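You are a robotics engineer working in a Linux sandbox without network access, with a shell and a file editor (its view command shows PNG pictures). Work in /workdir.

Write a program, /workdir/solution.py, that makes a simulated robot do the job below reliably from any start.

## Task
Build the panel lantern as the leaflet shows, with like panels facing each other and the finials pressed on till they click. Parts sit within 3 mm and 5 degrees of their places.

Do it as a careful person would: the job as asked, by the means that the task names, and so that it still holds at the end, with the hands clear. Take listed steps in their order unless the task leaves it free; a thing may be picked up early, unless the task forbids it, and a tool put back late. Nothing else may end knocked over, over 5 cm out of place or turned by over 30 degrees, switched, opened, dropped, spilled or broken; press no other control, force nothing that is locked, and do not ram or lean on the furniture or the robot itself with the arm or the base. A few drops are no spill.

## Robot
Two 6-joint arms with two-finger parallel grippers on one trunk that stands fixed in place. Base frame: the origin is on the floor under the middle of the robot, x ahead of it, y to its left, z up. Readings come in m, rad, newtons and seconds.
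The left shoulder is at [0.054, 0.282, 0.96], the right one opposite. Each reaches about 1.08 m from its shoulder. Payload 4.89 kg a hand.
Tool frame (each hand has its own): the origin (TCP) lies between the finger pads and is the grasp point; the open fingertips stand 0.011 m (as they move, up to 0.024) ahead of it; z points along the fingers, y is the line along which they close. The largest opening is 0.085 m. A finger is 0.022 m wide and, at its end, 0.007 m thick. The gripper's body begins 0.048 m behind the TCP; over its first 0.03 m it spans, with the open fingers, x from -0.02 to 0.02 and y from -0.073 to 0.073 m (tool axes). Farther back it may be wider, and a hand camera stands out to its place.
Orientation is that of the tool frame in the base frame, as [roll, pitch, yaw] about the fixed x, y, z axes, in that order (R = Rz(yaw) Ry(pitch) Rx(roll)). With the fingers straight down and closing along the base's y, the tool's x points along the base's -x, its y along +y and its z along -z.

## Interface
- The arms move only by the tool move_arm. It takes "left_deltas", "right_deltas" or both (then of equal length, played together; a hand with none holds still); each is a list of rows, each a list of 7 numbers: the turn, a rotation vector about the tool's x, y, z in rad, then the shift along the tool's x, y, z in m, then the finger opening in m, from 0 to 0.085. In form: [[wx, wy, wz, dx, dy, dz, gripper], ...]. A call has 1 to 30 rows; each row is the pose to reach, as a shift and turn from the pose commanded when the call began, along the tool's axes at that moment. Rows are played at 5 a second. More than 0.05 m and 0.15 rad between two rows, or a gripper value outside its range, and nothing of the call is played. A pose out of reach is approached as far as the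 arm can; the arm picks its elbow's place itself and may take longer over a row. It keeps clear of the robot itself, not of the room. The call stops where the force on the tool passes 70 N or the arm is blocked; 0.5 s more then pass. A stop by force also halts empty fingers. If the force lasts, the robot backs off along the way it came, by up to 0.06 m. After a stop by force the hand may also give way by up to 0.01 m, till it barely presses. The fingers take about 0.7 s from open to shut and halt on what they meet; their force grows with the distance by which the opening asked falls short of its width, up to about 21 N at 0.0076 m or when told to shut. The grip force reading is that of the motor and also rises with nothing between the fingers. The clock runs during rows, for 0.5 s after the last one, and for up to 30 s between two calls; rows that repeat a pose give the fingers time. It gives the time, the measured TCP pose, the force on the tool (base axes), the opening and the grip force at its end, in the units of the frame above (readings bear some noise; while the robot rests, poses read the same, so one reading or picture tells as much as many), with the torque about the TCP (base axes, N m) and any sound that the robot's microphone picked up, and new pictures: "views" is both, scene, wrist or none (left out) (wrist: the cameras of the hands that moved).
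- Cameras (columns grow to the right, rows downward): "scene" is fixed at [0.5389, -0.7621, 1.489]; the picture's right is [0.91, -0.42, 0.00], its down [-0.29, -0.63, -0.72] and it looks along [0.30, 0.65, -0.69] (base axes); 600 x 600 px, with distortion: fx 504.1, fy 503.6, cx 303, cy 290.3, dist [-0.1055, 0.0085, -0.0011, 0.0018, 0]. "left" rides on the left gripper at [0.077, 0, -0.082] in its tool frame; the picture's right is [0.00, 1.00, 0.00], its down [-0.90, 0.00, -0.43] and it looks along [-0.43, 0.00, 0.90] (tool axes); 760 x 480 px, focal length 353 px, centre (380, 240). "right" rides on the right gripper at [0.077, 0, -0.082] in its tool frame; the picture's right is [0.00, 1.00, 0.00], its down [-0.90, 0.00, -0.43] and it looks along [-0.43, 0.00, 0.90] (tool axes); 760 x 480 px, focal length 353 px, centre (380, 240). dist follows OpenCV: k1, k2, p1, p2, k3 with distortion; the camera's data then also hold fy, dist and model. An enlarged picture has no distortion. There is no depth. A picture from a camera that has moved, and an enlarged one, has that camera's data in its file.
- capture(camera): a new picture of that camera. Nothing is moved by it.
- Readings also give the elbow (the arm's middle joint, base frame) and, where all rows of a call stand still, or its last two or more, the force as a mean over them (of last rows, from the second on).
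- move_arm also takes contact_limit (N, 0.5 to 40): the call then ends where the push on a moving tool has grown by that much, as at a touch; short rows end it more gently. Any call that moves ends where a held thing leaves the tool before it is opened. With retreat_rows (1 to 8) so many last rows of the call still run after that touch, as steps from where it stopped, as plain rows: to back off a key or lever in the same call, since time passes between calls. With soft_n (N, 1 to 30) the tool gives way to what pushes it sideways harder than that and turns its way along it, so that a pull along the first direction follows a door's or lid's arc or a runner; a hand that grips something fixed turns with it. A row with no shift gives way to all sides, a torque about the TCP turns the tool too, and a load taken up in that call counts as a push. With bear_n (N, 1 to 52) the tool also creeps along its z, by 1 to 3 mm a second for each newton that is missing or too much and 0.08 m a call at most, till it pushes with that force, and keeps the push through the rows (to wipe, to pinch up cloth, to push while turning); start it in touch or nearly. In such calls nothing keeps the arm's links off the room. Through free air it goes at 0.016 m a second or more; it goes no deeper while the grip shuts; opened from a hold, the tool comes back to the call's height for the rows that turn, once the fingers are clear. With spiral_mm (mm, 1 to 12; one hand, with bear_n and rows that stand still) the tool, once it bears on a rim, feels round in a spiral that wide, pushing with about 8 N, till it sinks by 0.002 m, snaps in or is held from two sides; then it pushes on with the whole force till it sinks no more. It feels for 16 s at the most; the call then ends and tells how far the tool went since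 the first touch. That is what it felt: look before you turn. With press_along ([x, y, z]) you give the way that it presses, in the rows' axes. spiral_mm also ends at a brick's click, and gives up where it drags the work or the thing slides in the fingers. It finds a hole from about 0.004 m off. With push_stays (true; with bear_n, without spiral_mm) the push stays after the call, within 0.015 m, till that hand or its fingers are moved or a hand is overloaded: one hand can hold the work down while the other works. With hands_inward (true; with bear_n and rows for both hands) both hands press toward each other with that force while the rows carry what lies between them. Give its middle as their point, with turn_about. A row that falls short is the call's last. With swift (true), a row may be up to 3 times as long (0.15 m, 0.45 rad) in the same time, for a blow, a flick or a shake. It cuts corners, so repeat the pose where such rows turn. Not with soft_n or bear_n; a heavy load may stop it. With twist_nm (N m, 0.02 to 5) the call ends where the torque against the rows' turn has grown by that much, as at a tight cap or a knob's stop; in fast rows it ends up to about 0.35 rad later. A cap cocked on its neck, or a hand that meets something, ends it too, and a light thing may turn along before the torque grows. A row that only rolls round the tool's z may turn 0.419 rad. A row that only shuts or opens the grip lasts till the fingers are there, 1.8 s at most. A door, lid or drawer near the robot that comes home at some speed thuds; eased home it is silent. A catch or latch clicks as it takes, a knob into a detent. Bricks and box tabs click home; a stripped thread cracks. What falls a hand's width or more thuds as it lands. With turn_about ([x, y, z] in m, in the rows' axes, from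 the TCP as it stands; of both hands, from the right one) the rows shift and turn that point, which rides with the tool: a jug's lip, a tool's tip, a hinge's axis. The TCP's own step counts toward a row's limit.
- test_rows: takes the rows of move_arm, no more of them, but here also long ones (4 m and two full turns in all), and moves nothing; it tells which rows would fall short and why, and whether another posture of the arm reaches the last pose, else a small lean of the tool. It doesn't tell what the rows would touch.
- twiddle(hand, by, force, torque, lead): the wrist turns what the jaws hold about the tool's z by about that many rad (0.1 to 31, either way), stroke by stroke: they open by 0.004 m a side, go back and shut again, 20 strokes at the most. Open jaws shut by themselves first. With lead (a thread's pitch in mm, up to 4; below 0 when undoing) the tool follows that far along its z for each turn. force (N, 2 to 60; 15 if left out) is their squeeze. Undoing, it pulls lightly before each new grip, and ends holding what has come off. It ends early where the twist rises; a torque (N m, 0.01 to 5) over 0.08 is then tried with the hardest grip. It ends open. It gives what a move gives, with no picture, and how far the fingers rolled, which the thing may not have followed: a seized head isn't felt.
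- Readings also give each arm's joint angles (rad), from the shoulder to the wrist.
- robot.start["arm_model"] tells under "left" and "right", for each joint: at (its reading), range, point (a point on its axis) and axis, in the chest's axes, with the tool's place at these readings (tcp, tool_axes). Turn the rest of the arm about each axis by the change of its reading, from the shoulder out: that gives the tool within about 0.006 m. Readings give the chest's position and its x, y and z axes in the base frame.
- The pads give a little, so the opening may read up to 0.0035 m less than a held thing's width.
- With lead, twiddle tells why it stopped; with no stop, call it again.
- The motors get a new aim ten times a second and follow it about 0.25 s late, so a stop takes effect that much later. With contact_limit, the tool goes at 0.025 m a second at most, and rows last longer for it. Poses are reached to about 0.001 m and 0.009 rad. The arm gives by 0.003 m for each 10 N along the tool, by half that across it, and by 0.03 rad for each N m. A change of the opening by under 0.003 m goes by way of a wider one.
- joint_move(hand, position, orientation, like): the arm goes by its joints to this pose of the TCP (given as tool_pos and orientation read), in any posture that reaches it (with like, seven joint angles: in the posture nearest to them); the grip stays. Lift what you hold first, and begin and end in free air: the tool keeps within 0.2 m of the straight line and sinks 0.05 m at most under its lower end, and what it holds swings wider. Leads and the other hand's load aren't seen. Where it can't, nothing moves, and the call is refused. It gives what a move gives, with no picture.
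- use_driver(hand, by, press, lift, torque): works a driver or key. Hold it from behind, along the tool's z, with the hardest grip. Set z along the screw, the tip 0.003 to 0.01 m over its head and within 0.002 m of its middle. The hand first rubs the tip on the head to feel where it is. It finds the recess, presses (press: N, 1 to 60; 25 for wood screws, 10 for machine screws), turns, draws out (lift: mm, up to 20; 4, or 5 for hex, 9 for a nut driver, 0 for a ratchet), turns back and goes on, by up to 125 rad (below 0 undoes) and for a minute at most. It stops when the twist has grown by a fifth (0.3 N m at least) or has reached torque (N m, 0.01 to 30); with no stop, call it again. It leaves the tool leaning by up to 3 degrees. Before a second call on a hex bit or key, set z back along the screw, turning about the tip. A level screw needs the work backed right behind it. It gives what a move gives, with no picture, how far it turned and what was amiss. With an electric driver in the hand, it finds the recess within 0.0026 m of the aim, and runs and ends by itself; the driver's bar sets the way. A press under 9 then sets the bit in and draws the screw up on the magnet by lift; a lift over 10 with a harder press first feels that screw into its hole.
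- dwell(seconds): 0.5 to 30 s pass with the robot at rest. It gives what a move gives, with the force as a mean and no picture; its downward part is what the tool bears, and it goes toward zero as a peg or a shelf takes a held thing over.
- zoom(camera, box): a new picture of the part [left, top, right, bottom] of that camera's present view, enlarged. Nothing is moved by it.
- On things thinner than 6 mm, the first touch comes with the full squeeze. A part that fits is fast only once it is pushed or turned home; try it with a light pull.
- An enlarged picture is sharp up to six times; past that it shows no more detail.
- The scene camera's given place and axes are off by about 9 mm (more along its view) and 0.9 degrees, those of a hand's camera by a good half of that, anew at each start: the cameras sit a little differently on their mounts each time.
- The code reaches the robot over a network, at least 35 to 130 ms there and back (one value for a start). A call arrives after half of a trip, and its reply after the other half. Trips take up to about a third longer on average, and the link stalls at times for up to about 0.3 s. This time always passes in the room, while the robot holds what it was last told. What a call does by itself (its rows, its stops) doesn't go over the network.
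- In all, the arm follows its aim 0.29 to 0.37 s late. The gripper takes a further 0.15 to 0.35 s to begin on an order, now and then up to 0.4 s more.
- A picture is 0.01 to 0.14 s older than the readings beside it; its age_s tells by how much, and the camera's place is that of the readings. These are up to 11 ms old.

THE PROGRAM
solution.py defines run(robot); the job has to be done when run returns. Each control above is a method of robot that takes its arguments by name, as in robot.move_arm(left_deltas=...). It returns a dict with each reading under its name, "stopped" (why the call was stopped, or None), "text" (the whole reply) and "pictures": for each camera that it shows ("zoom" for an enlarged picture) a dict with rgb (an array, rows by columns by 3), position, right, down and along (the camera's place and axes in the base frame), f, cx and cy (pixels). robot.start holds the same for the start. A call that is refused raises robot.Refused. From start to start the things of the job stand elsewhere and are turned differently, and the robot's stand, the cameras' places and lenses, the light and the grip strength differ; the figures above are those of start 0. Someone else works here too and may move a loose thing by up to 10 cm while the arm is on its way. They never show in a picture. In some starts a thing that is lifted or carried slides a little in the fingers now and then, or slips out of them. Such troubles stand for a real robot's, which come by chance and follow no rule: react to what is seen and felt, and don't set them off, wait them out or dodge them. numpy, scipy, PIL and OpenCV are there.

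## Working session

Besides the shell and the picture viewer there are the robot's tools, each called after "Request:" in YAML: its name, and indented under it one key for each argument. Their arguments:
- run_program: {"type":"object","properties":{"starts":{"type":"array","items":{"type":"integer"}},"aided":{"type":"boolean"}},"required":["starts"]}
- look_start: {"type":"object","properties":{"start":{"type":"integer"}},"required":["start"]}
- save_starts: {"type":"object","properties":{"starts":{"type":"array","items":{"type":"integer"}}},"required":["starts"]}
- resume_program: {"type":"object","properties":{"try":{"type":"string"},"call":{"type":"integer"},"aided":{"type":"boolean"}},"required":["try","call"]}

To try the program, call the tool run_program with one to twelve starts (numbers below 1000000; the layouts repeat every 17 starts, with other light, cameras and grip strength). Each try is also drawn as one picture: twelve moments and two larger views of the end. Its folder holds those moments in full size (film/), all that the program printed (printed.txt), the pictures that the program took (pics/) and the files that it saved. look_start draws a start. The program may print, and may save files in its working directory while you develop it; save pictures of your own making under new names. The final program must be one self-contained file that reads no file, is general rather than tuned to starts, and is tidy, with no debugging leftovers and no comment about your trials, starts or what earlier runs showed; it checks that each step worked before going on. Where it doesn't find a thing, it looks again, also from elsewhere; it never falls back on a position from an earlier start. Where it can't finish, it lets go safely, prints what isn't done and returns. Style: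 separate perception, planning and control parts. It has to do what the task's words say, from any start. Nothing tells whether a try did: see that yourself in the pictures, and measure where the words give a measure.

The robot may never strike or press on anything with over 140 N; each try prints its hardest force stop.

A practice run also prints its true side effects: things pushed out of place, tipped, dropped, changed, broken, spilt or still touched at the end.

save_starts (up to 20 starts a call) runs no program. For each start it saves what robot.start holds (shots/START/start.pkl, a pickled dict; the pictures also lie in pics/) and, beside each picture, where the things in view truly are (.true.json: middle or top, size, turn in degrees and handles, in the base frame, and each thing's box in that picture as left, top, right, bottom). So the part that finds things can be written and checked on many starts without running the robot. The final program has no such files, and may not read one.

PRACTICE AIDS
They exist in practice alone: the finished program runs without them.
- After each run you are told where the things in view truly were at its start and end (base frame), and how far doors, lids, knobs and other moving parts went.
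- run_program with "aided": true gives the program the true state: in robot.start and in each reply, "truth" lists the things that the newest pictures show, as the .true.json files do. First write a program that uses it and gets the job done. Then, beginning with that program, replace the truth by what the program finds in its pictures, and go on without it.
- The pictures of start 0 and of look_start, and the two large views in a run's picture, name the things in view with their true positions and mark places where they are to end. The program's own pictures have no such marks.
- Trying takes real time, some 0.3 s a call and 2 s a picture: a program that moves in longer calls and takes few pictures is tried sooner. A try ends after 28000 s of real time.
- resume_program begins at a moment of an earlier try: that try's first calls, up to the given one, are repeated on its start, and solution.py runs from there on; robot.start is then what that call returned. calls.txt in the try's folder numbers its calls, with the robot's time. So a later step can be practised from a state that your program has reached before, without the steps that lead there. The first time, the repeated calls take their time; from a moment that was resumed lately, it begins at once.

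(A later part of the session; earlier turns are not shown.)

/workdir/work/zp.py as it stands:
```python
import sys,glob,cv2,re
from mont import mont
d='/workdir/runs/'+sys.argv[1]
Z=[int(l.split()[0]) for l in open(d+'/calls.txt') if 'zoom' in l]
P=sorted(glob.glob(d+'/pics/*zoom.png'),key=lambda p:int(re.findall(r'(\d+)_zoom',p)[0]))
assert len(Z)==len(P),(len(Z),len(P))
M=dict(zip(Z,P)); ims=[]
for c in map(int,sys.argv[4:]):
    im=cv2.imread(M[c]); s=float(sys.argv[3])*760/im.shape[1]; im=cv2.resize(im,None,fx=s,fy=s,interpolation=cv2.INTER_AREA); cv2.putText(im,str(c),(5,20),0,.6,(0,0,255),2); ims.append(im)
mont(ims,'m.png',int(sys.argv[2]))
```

View /workdir/work/m0.png

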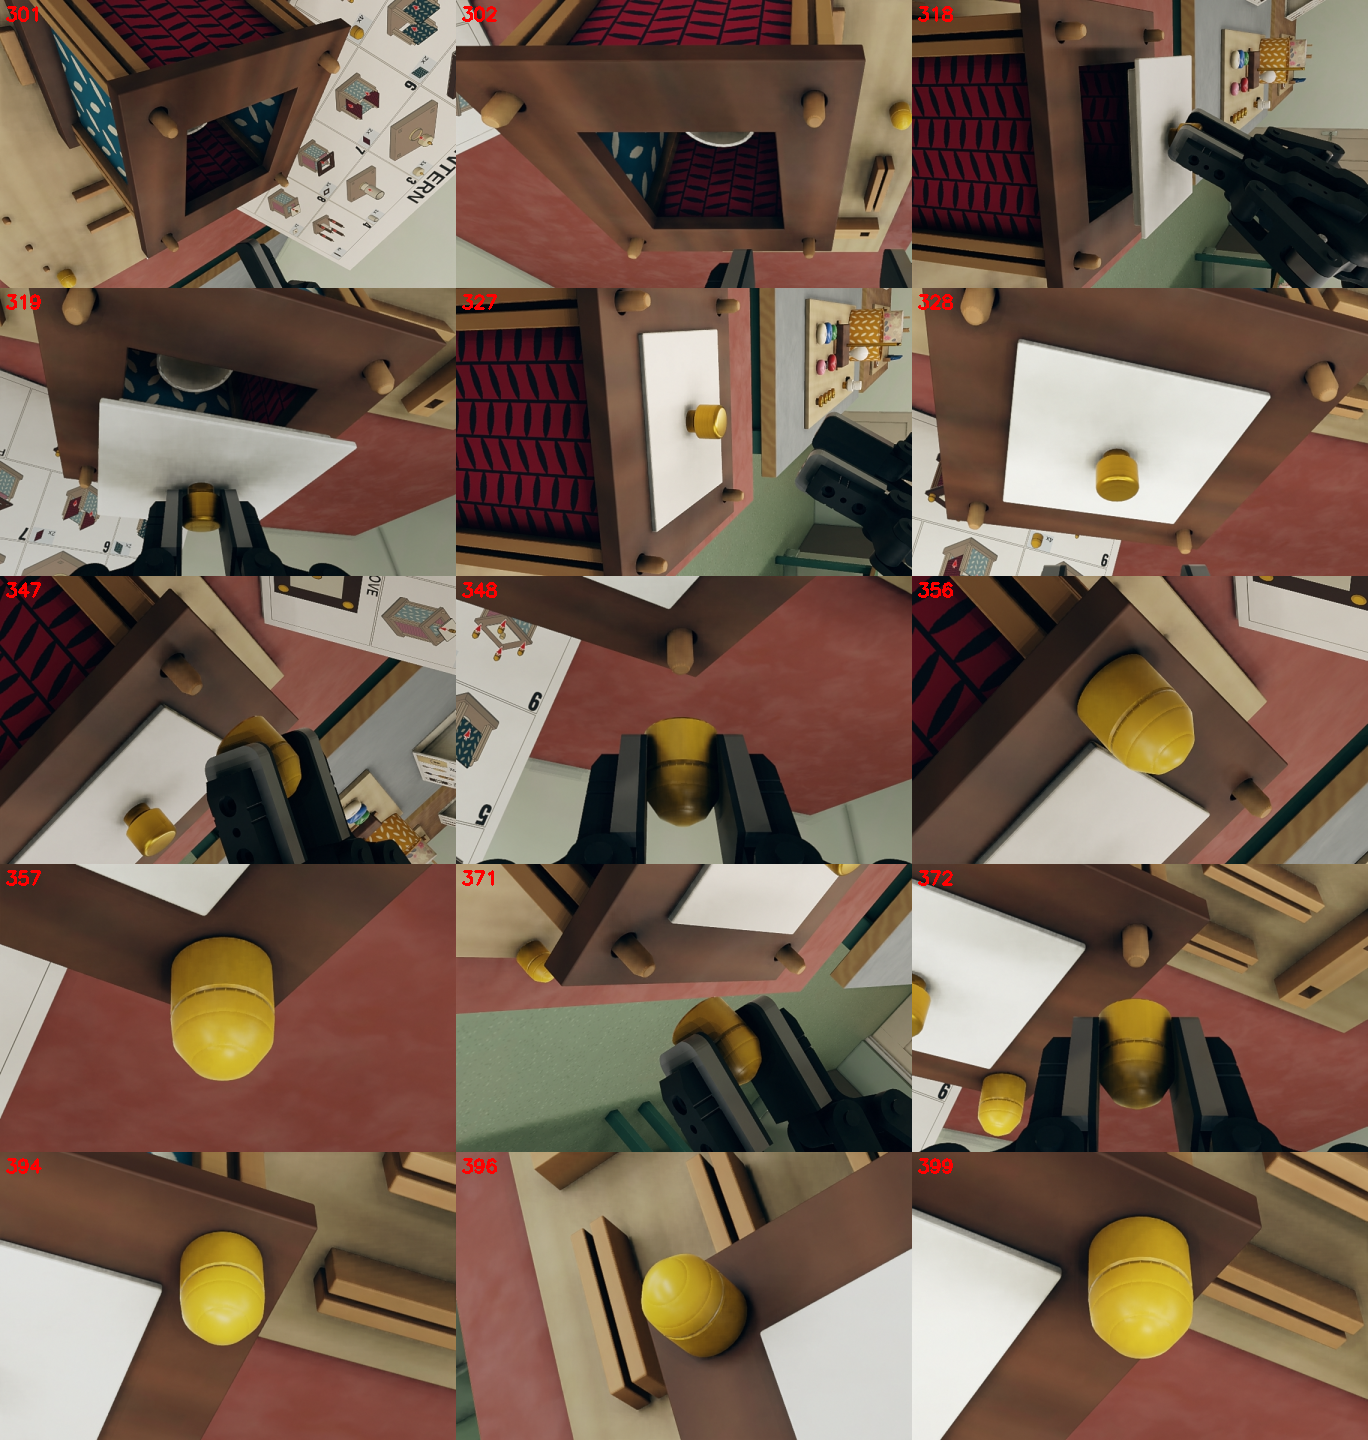

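View /workdir/work/m1.png

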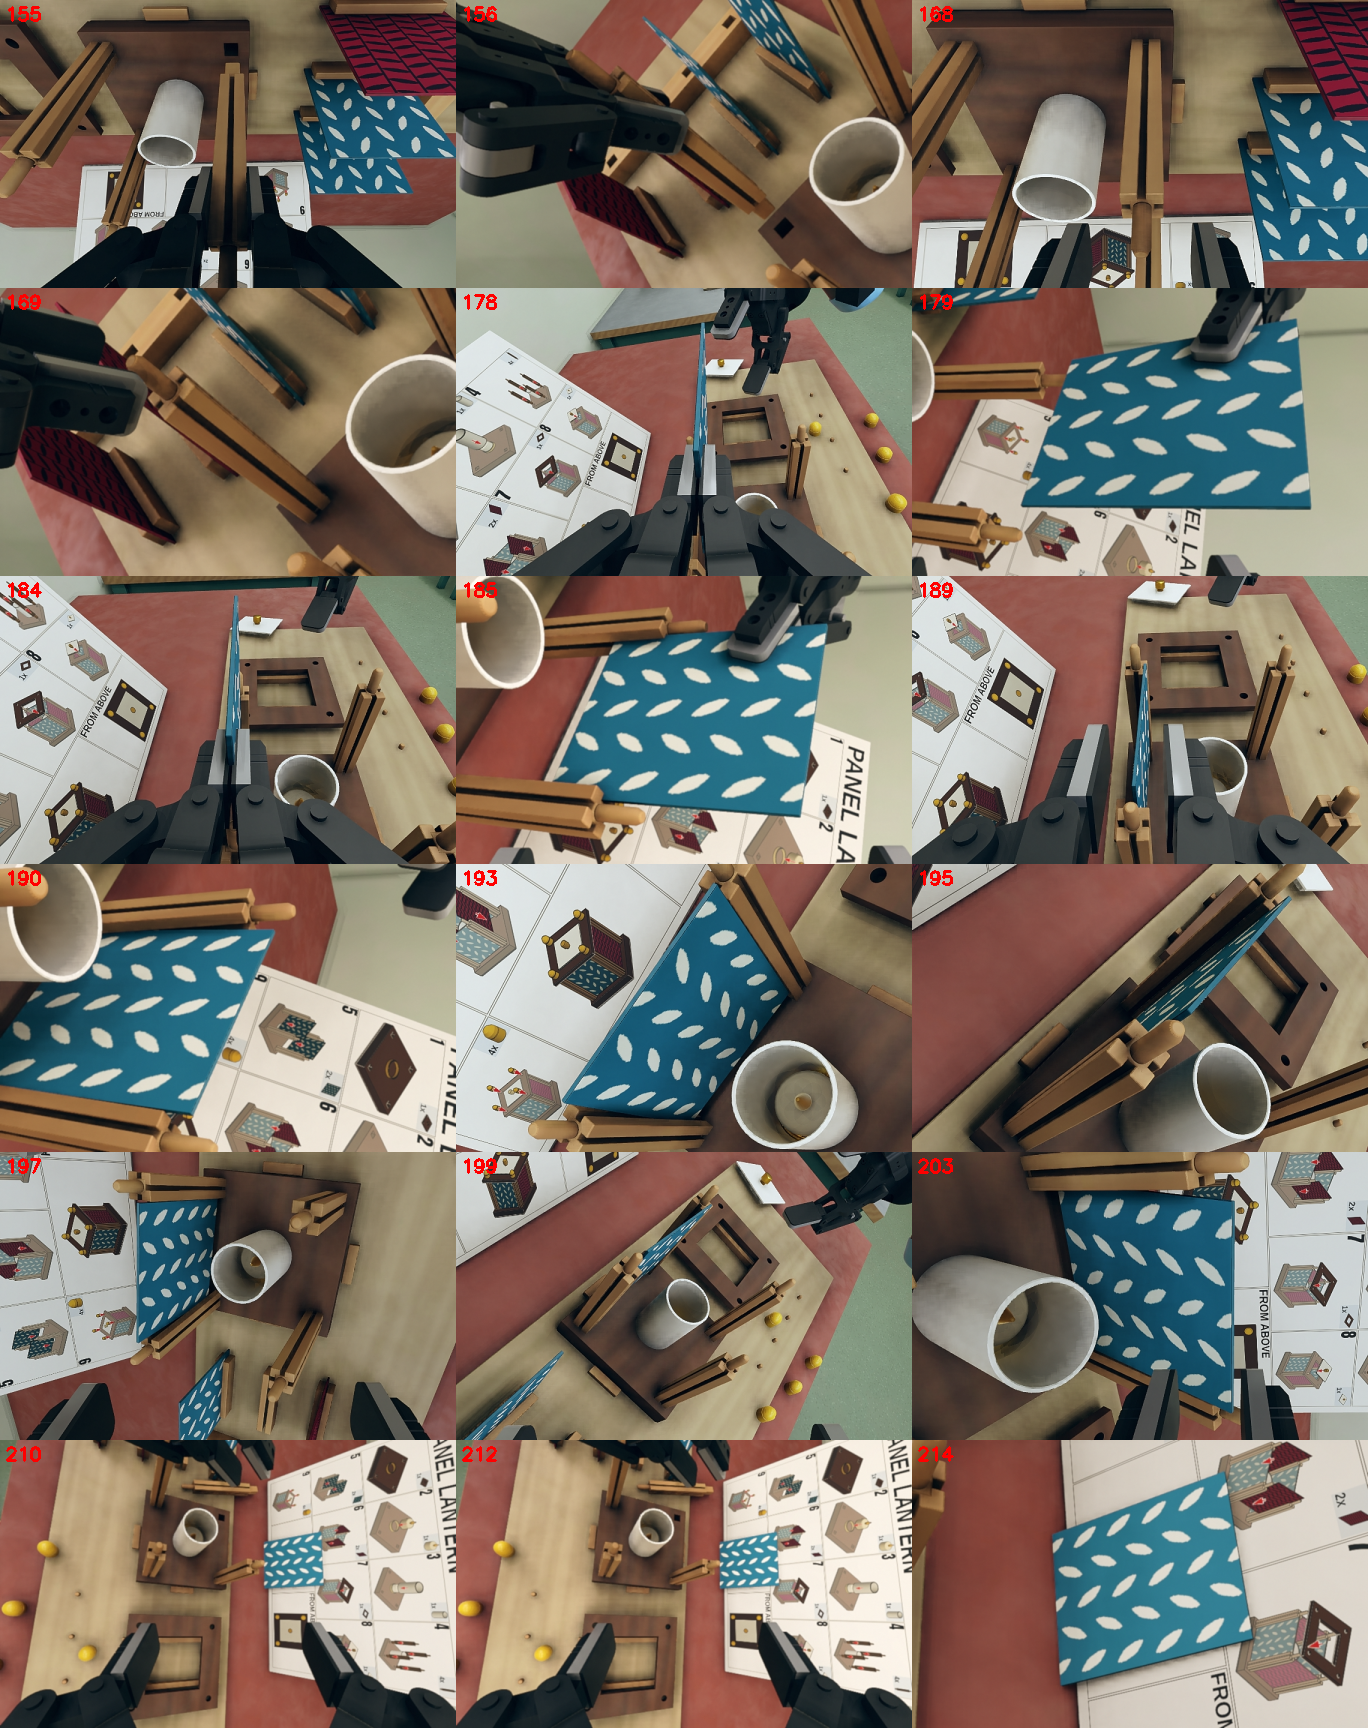

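```bash
cd /workdir/work; python3 zp.py 038_start1201 2 1.0 178 179 184 185; cat src/d1_views.py; sed -n 1,200p src/e2_paths.py | tail -40
```

```text
# ======================================================================================
# Perception: pictures, and fitting a shape's edges to them
# ======================================================================================

TABLE_COLOUR, BOARD_COLOUR = np.array([165.0, 103.0, 88.0]), np.array([204.0, 200.0, 159.0])
GAMMA = 2.2
SLACK = 0.0004  # by which views of one edge may disagree
NEAR = 0.035  # anything closer to a camera is its own housing


class Camera:
    """What is learnt about a hand's camera: its colour balance, the error of its mount, and the
    offset that takes its arm's readings into the frame that both arms share."""

    def __init__(self):
        self.gain, self.error, self.offset = np.ones(3), np.eye(4), np.eye(4)

    def balance(self, rgb):
        """Scales the colours so that the red table top, and then the pale board, look as they are."""
        pixels = rgb[::3, ::3].reshape(-1, 3).astype(float)
        table = (pixels[:, 0] > 1.25 * pixels[:, 1:].max(1)) & (pixels[:, 0] > 0.4 * np.median(pixels))
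        if table.sum() > 300:
            self.gain = TABLE_COLOUR / np.median(pixels[table], axis=0)
        greener, bluer, bright = tints(pixels * self.gain)
        board = (abs(greener) < 0.12) & (abs(bluer + 0.23) < 0.11) & (bright > 150)
        if board.sum() > 300:
            self.gain = BOARD_COLOUR / np.median(pixels[board], axis=0)


class View:
    """A picture, with the boxes of the robot that may have been in front of things."""

    def __init__(self, picture, camera, robot_boxes):
        self.rgb, self.camera, self.robot_boxes = np.ascontiguousarray(picture['rgb'], np.uint8), camera, robot_boxes
        axes = np.column_stack([picture[name] for name in ('right', 'down', 'along')])
        self.given_pose = frame(picture['position'], Rotation.from_matrix(axes).as_matrix())
        self.focal, self.centre = picture['f'], np.array([picture['cx'], picture['cy']]) - 0.5

    @property
    def pose(self):
        return self.camera.offset @ self.given_pose @ self.camera.error

    @property
    def eye(self):
        return self.pose[:3, 3]

    def project(self, points, border=2):
        """Pixels, depths and whether the points are in the picture."""
        local = apply(np.linalg.inv(self.pose), points)
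        pixels = self.centre + self.focal * local[..., :2] / np.maximum(local[..., 2:], 1e-3)
        inside = ((pixels > border) & (pixels < np.array(self.rgb.shape[1::-1]) - 1 - border)).all(-1)
        return pixels, local[..., 2], inside & (local[..., 2] > 0.02)

    def light(self, pixels):
        """Balanced linear light at a 2-d array of pixels. Blurred edges keep their place in it."""
        table = (np.arange(256)[:, None, None] * self.camera.gain) ** GAMMA
        return cv2.remap(cv2.LUT(self.rgb, table.astype(np.float32)), pixels.astype(np.float32), None,
                         cv2.INTER_LINEAR, borderMode=cv2.BORDER_REPLICATE)

    def colours(self, pixels):
        return self.light(pixels) ** (1 / GAMMA)

    def covered(self, boxes):
        """A map of the pixels that may show the robot or one of the boxes."""
        mask = np.zeros(self.rgb.shape[:2], np.uint8)
        ends = corners(join(boxes, self.robot_boxes)).reshape(-1, 8, 1, 3)
        ahead = self.project(ends)[1][..., None] - NEAR
        cuts = np.clip(ahead / (ahead - ahead.swapaxes(1, 2) + 1e-12), 0, 1)
        outlines, depths, _ = self.project((ends + cuts * (ends.swapaxes(1, 2) - ends)).reshape(-1, 64, 3))
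        for outline, in_front in zip(outlines, depths > 0.99 * NEAR):
            if in_front.any():
                cv2.fillConvexPoly(mask, cv2.convexHull(outline[in_front].astype(np.int32)), 1)
        return cv2.dilate(mask, np.ones((5, 5)))

    def ranges(self, boxes, cell=4):
        """A map of how far the view is free of the robot and the boxes."""
        height, width = self.rgb.shape[:2]
        pixels = np.stack(np.meshgrid(np.arange(0, width, cell), np.arange(0, height, cell)), -1) + (cell - 1) / 2
        rays = unit(np.insert(pixels - self.centre, 2, self.focal, axis=2)) @ self.pose[:3, :3].T
        eye, boxes = self.eye, join(boxes, self.robot_boxes)
        coarse = np.float32([np.minimum(first_hits(eye, row, boxes), 2) for row in rays])
        return cv2.resize(coarse, (width, height), interpolation=cv2.INTER_NEAREST)

    def uncovered(self, points, boxes):
        """The points' pixels, and whether these are in the picture and show none of the boxes."""
        pixels, _, inside = self.project(points)
        mask = cv2.remap(self.covered(boxes), pixels.astype(np.float32), None, cv2.INTER_NEAREST)
        return pixels, inside & (mask == 0)


def tints(colours):
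    """Log ratios of green to red and of blue to green, and the brightness."""
    red, green, blue = np.moveaxis(colours + 4, -1, 0)
    return np.log(green / red), np.log(blue / green), colours.max(-1)


def likeness(colours, hue):
    """How well colours match the material, from 0 to 1."""
    greener, bluer, bright = tints(colours)
    if hue == WHITE:
        return ramp(bluer, -0.19, -0.11) * ramp(abs(greener - 0.04), 0.2, 0.12) * ramp(bright, 60, 100)
    if hue == GOLD:
        return ramp(bluer, -0.5, -0.8) * ramp(greener, -0.55, -0.4)
    if hue == BLUE:
        return ramp(greener, 0.2, 0.5)
    if hue == RED:
        return ramp(greener, -0.3, -0.6) * ramp(bluer, 0.05, 0.25)
    if hue == BROWN:
        return ramp(greener, -0.1, -0.17) * ramp(greener - bluer, 0.05, 0.13) * ramp(bluer, -0.85, -0.7)
    if hue == DARK:
        return ramp(greener, -0.1, -0.17) * ramp(abs(greener - bluer + 0.02), 0.17, 0.09) * ramp(bluer, -0.12, -0.18)
    return ramp(abs(greener + 0.03), 0.16, 0.09) * ramp(abs(bluer + 0.28), 0.18, 0.11)


@dataclass
class Trace:
    """Edge points of a shape in pictures, each with the picture's edges across it."""
    slopes: np.ndarray  # pixels across the edge for each unit of the six pose parameters
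    offsets: np.ndarray  # where the picture's edges lie, in pixels
    strengths: np.ndarray  # how well each of them suits, from 0 to 1
    blur: np.ndarray  # pixels within which a well fitted edge lies
    outer: np.ndarray

    def support(self, steps, widths):
        """The support of each edge point by each of its picture edges, after steps of the pose."""
        miss = (steps @ self.slopes.T)[..., None] - self.offsets
        return self.strengths * np.exp(-0.5 * (miss / widths[:, None]) ** 2)


def trace(shape, pose, view, obstacles, pivot, sigma, share, peaks=6):
    """Looks across the shape's visible edges, as far as this share of the pose's uncertainty asks for."""
    points, normals, hues, outer = shape.outline(apply(np.linalg.inv(pose), view.eye))
    points, normals = apply(pose, points), normals @ pose[:3, :3].T
    pixels, depths, inside = view.project(points, 4)
    blockers = join(obstacles, view.robot_boxes, carried(shape.boxes, pose))
    seen = np.flatnonzero(inside)
    seen = seen[~hidden(view.eye, points[seen], blockers)]
    if len(seen) < 5:
        return None
    points, normals, hues, outer, pixels, depths = (a[seen] for a in (points, normals, hues, outer, pixels, depths))
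    flat = normals @ view.pose[:3, :2]
    across, scale = unit(flat), view.focal / depths
    rate = normals * (scale / np.linalg.norm(flat, axis=1))[:, None]
    slopes = np.c_[rate @ pivot[:3, :3], np.cross(points - pivot[:3, 3], rate) @ pivot[:3, :3]] * sigma

    reach = 3 * share * np.linalg.norm(slopes, axis=1) + 3
    half = int(min(reach.max(), 90)) + 4
    scan = np.arange(-half, half + 1)
    line = pixels[:, None] + scan[:, None] * across[:, None]
    along = (across[:, ::-1] * [1, -1] * np.clip(0.0004 * scale, 0.5, 1.5)[:, None])[:, None]
    light = view.light(np.vstack([line + k * along for k in range(-2, 3)])).reshape(5, *line.shape[:2], 3).mean(0)
    colours = light ** (1 / GAMMA)
    gradient = np.linalg.norm(ndimage.gaussian_filter1d(light, 0.9, axis=1, order=1), axis=2)
    before, here, after = gradient[:, 3:-5], gradient[:, 4:-4], gradient[:, 5:-3]
    offsets = scan[4:-4] + 0.5 * (after - before) / np.maximum(2 * here - before - after, 1e-9)
    contrast = here / (GAMMA * (colours[:, 4:-4].mean(2) + 20) ** GAMMA)
    strengths = ramp(contrast, 0.008, 0.03) * (0.3 + 0.7 * contrast / (contrast + 0.05))
    strengths *= (here > before) & (here >= after) & (abs(scan[4:-4]) < reach[:, None])
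    for hue in set(hues) - {PLAIN}:
        match = likeness(colours, hue)
        inner, beyond = np.maximum(match[:, :-8], match[:, 2:-6]), np.minimum(match[:, 8:], match[:, 6:-2])
        suits = np.where(outer[:, None], (0.2 + 0.8 * inner) * (1 - 0.6 * beyond), 0.15 + 0.35 * inner)
        strengths *= np.where(hues[:, None] == hue, suits, 1)
    best = np.argsort(-strengths, axis=1)[:, :peaks]
    return Trace(slopes, np.clip(np.take_along_axis(offsets, best, 1), -half, half),
                 np.take_along_axis(strengths, best, 1), np.hypot(0.6, SLACK * scale), outer)


def align(edges, so_far, share, rng):
    """The step of the pose, in units of its uncertainty, that lays the edges best on the pictures."""
    spread = share * np.linalg.norm(edges.slopes, axis=1)
    steps = np.zeros((1, 6))
    if np.median(spread / edges.blur) > 1:
        trials = np.vstack([steps, share * rng.normal(size=(2500, 6)) * rng.uniform(0.5, 1.5, (2500, 1))])
        some = rng.permutation(len(spread))[:250]
        grid = np.linspace(-4, 4, 81) * spread[some, None]
        miss = (grid[..., None] - edges.offsets[some, None]) / np.hypot(0.3 * spread, edges.blur)[some, None, None]
        table = (edges.strengths[some, None] * np.exp(-0.5 * miss ** 2)).max(2)
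        cells = np.clip(np.rint(trials @ edges.slopes[some].T * (10 / (spread[some] + 1e-9)) + 40), 0, 80)
        votes = table[np.arange(len(some)), cells.astype(int)].mean(1) - 0.004 * np.sum((trials + so_far) ** 2, 1)
        steps = np.vstack([steps, trials[np.argsort(-votes)[:15]]])
    for narrowing in (0.3, 0.3, 0.22, 0.16, 0.11, 0.08, 0.05, 0.03, 0, 0):
        widths = np.hypot(narrowing * spread, edges.blur)
        weights = edges.support(steps, widths)
        weights = weights / (weights.sum(2, keepdims=True) + 0.2) / (4 * widths[:, None] ** 2)
        information = (edges.slopes.T * weights.sum(2)[:, None]) @ edges.slopes
        pull = (weights * edges.offsets).sum(2) @ edges.slopes - so_far
        steps = np.linalg.solve(information + np.eye(6), pull[..., None])[..., 0]
    votes = edges.support(steps, 1.3 * edges.blur).max(2).mean(1) - 0.004 * np.sum((steps + so_far) ** 2, 1)
    return steps[np.argmax(votes)], information[np.argmax(votes)]


@dataclass
class Fit:
    pose: np.ndarray
    score: float = 0.0  # share of the silhouette that the pictures bear out
    count: int = 0  # edge points in view
    information: np.ndarray = field(default_factory=lambda: np.zeros((6, 6)))  # in the pivot's axes

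    @property
    def refuted(self):
        """Whether enough of the part would be in view to tell that it is not there."""
        return self.count > 25 and self.score < 0.3


def fit(shape, guess, views, obstacles, metres, degrees, pivot=None):
    """Fits a shape to the views. The guess is uncertain by so many metres along, and degrees about,
    the axes of the pivot (the guess itself unless given)."""
    pivot = guess if pivot is None else pivot
    sigma = np.r_[np.multiply(metres, np.ones(3)), np.radians(degrees) * np.ones(3)]
    rng = np.random.default_rng(0)
    pose, so_far = guess, np.zeros(6)
    for share in (1, 0.3, 0.05):
        traces = (trace(shape, pose, view, obstacles, pivot, sigma, share) for view in views)
        traces = [vars(each).values() for each in traces if each]
        if not traces:
            return Fit(guess)
        edges = Trace(*map(np.concatenate, zip(*traces)))
        step, information = align(edges, so_far, share, rng)
        pose = pivot @ displacement(step * sigma) @ np.linalg.solve(pivot, pose)
        pivot, so_far = moved(pivot, pivot[:3, :3] @ (step * sigma)[:3]), so_far + step
    support = edges.support(step, 1.6 * edges.blur).max(1)
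    score = np.average(support, weights=np.where(edges.outer, 1, 0.2))
    return Fit(pose, score, len(support), information / np.outer(sigma, sigma))




def plan_views(side, now, points, distance, earlier, obstacles, blockers, steepness):
    """Tool poses from which the camera sees the points, the best first. They are about that far off,
    at least that steep, and across the earlier lines of sight."""
    hand = whole_hand(WIDE_OPEN)
    ranges = np.repeat([distance, 1.35 * distance], len(LOOK_TURNS))
    turns = np.tile(LOOK_TURNS, (2, 1, 1))
    sights = turns[:, :3, :3] @ SIGHT
    eyes = points.mean(0) - ranges[:, None] * sights
    poses = moved(turns, eyes - turns[:, :3, :3] @ CAMERA_MOUNT[:3, 3])
    joints, slack = joints_for(side, poses)
    costs = reach_cost(slack - 0.01) / 2 + ranges / distance + 0.1 * abs(joints - joints_for(side, now)[0]).sum(1)
    costs[-sights[:, 2] < steepness] = np.inf
    for sight in earlier:
        costs += 2.5 * (sights @ sight) ** 4
    best = np.argsort(costs)[:min(250, np.isfinite(costs).sum())]
    best = best[clearance(arm_boxes(side, poses[best], hand), obstacles, 0.022) > 0.02]
    for k in best:
        local = apply(np.linalg.inv(poses[k] @ CAMERA_MOUNT), points)
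        outside = (abs(local[:, :2]) > local[:, 2:] * (1.0, 0.64)).any(1)
        costs[k] += 4 * np.mean(outside | hidden(eyes[k], points, join(blockers, carried(hand, poses[k]))))
    return poses[best[np.argsort(costs[best])]]


class Search:
    """Chooses where to try a part next, from where it has been tried in vain."""

    def __init__(self, spread=0.001, play=0.0006):
        self.play = play
        self.places = np.random.default_rng(0).standard_t(4, (400, 3)) * [spread, spread, 0]
        self.weights = np.ones(len(self.places))
        self.offset = np.zeros(3)

    def rule_out(self, offset):
        self.weights *= 1 - 0.9 * np.exp(-np.sum((self.places - offset)[:, :2] ** 2, 1) / self.play ** 2 / 2)
        nearness = np.exp(-np.sum((self.places - self.places[:, None]) ** 2, 2) / self.play ** 2 / 2)
        self.offset = self.places[np.argmax(nearness @ self.weights)]
```

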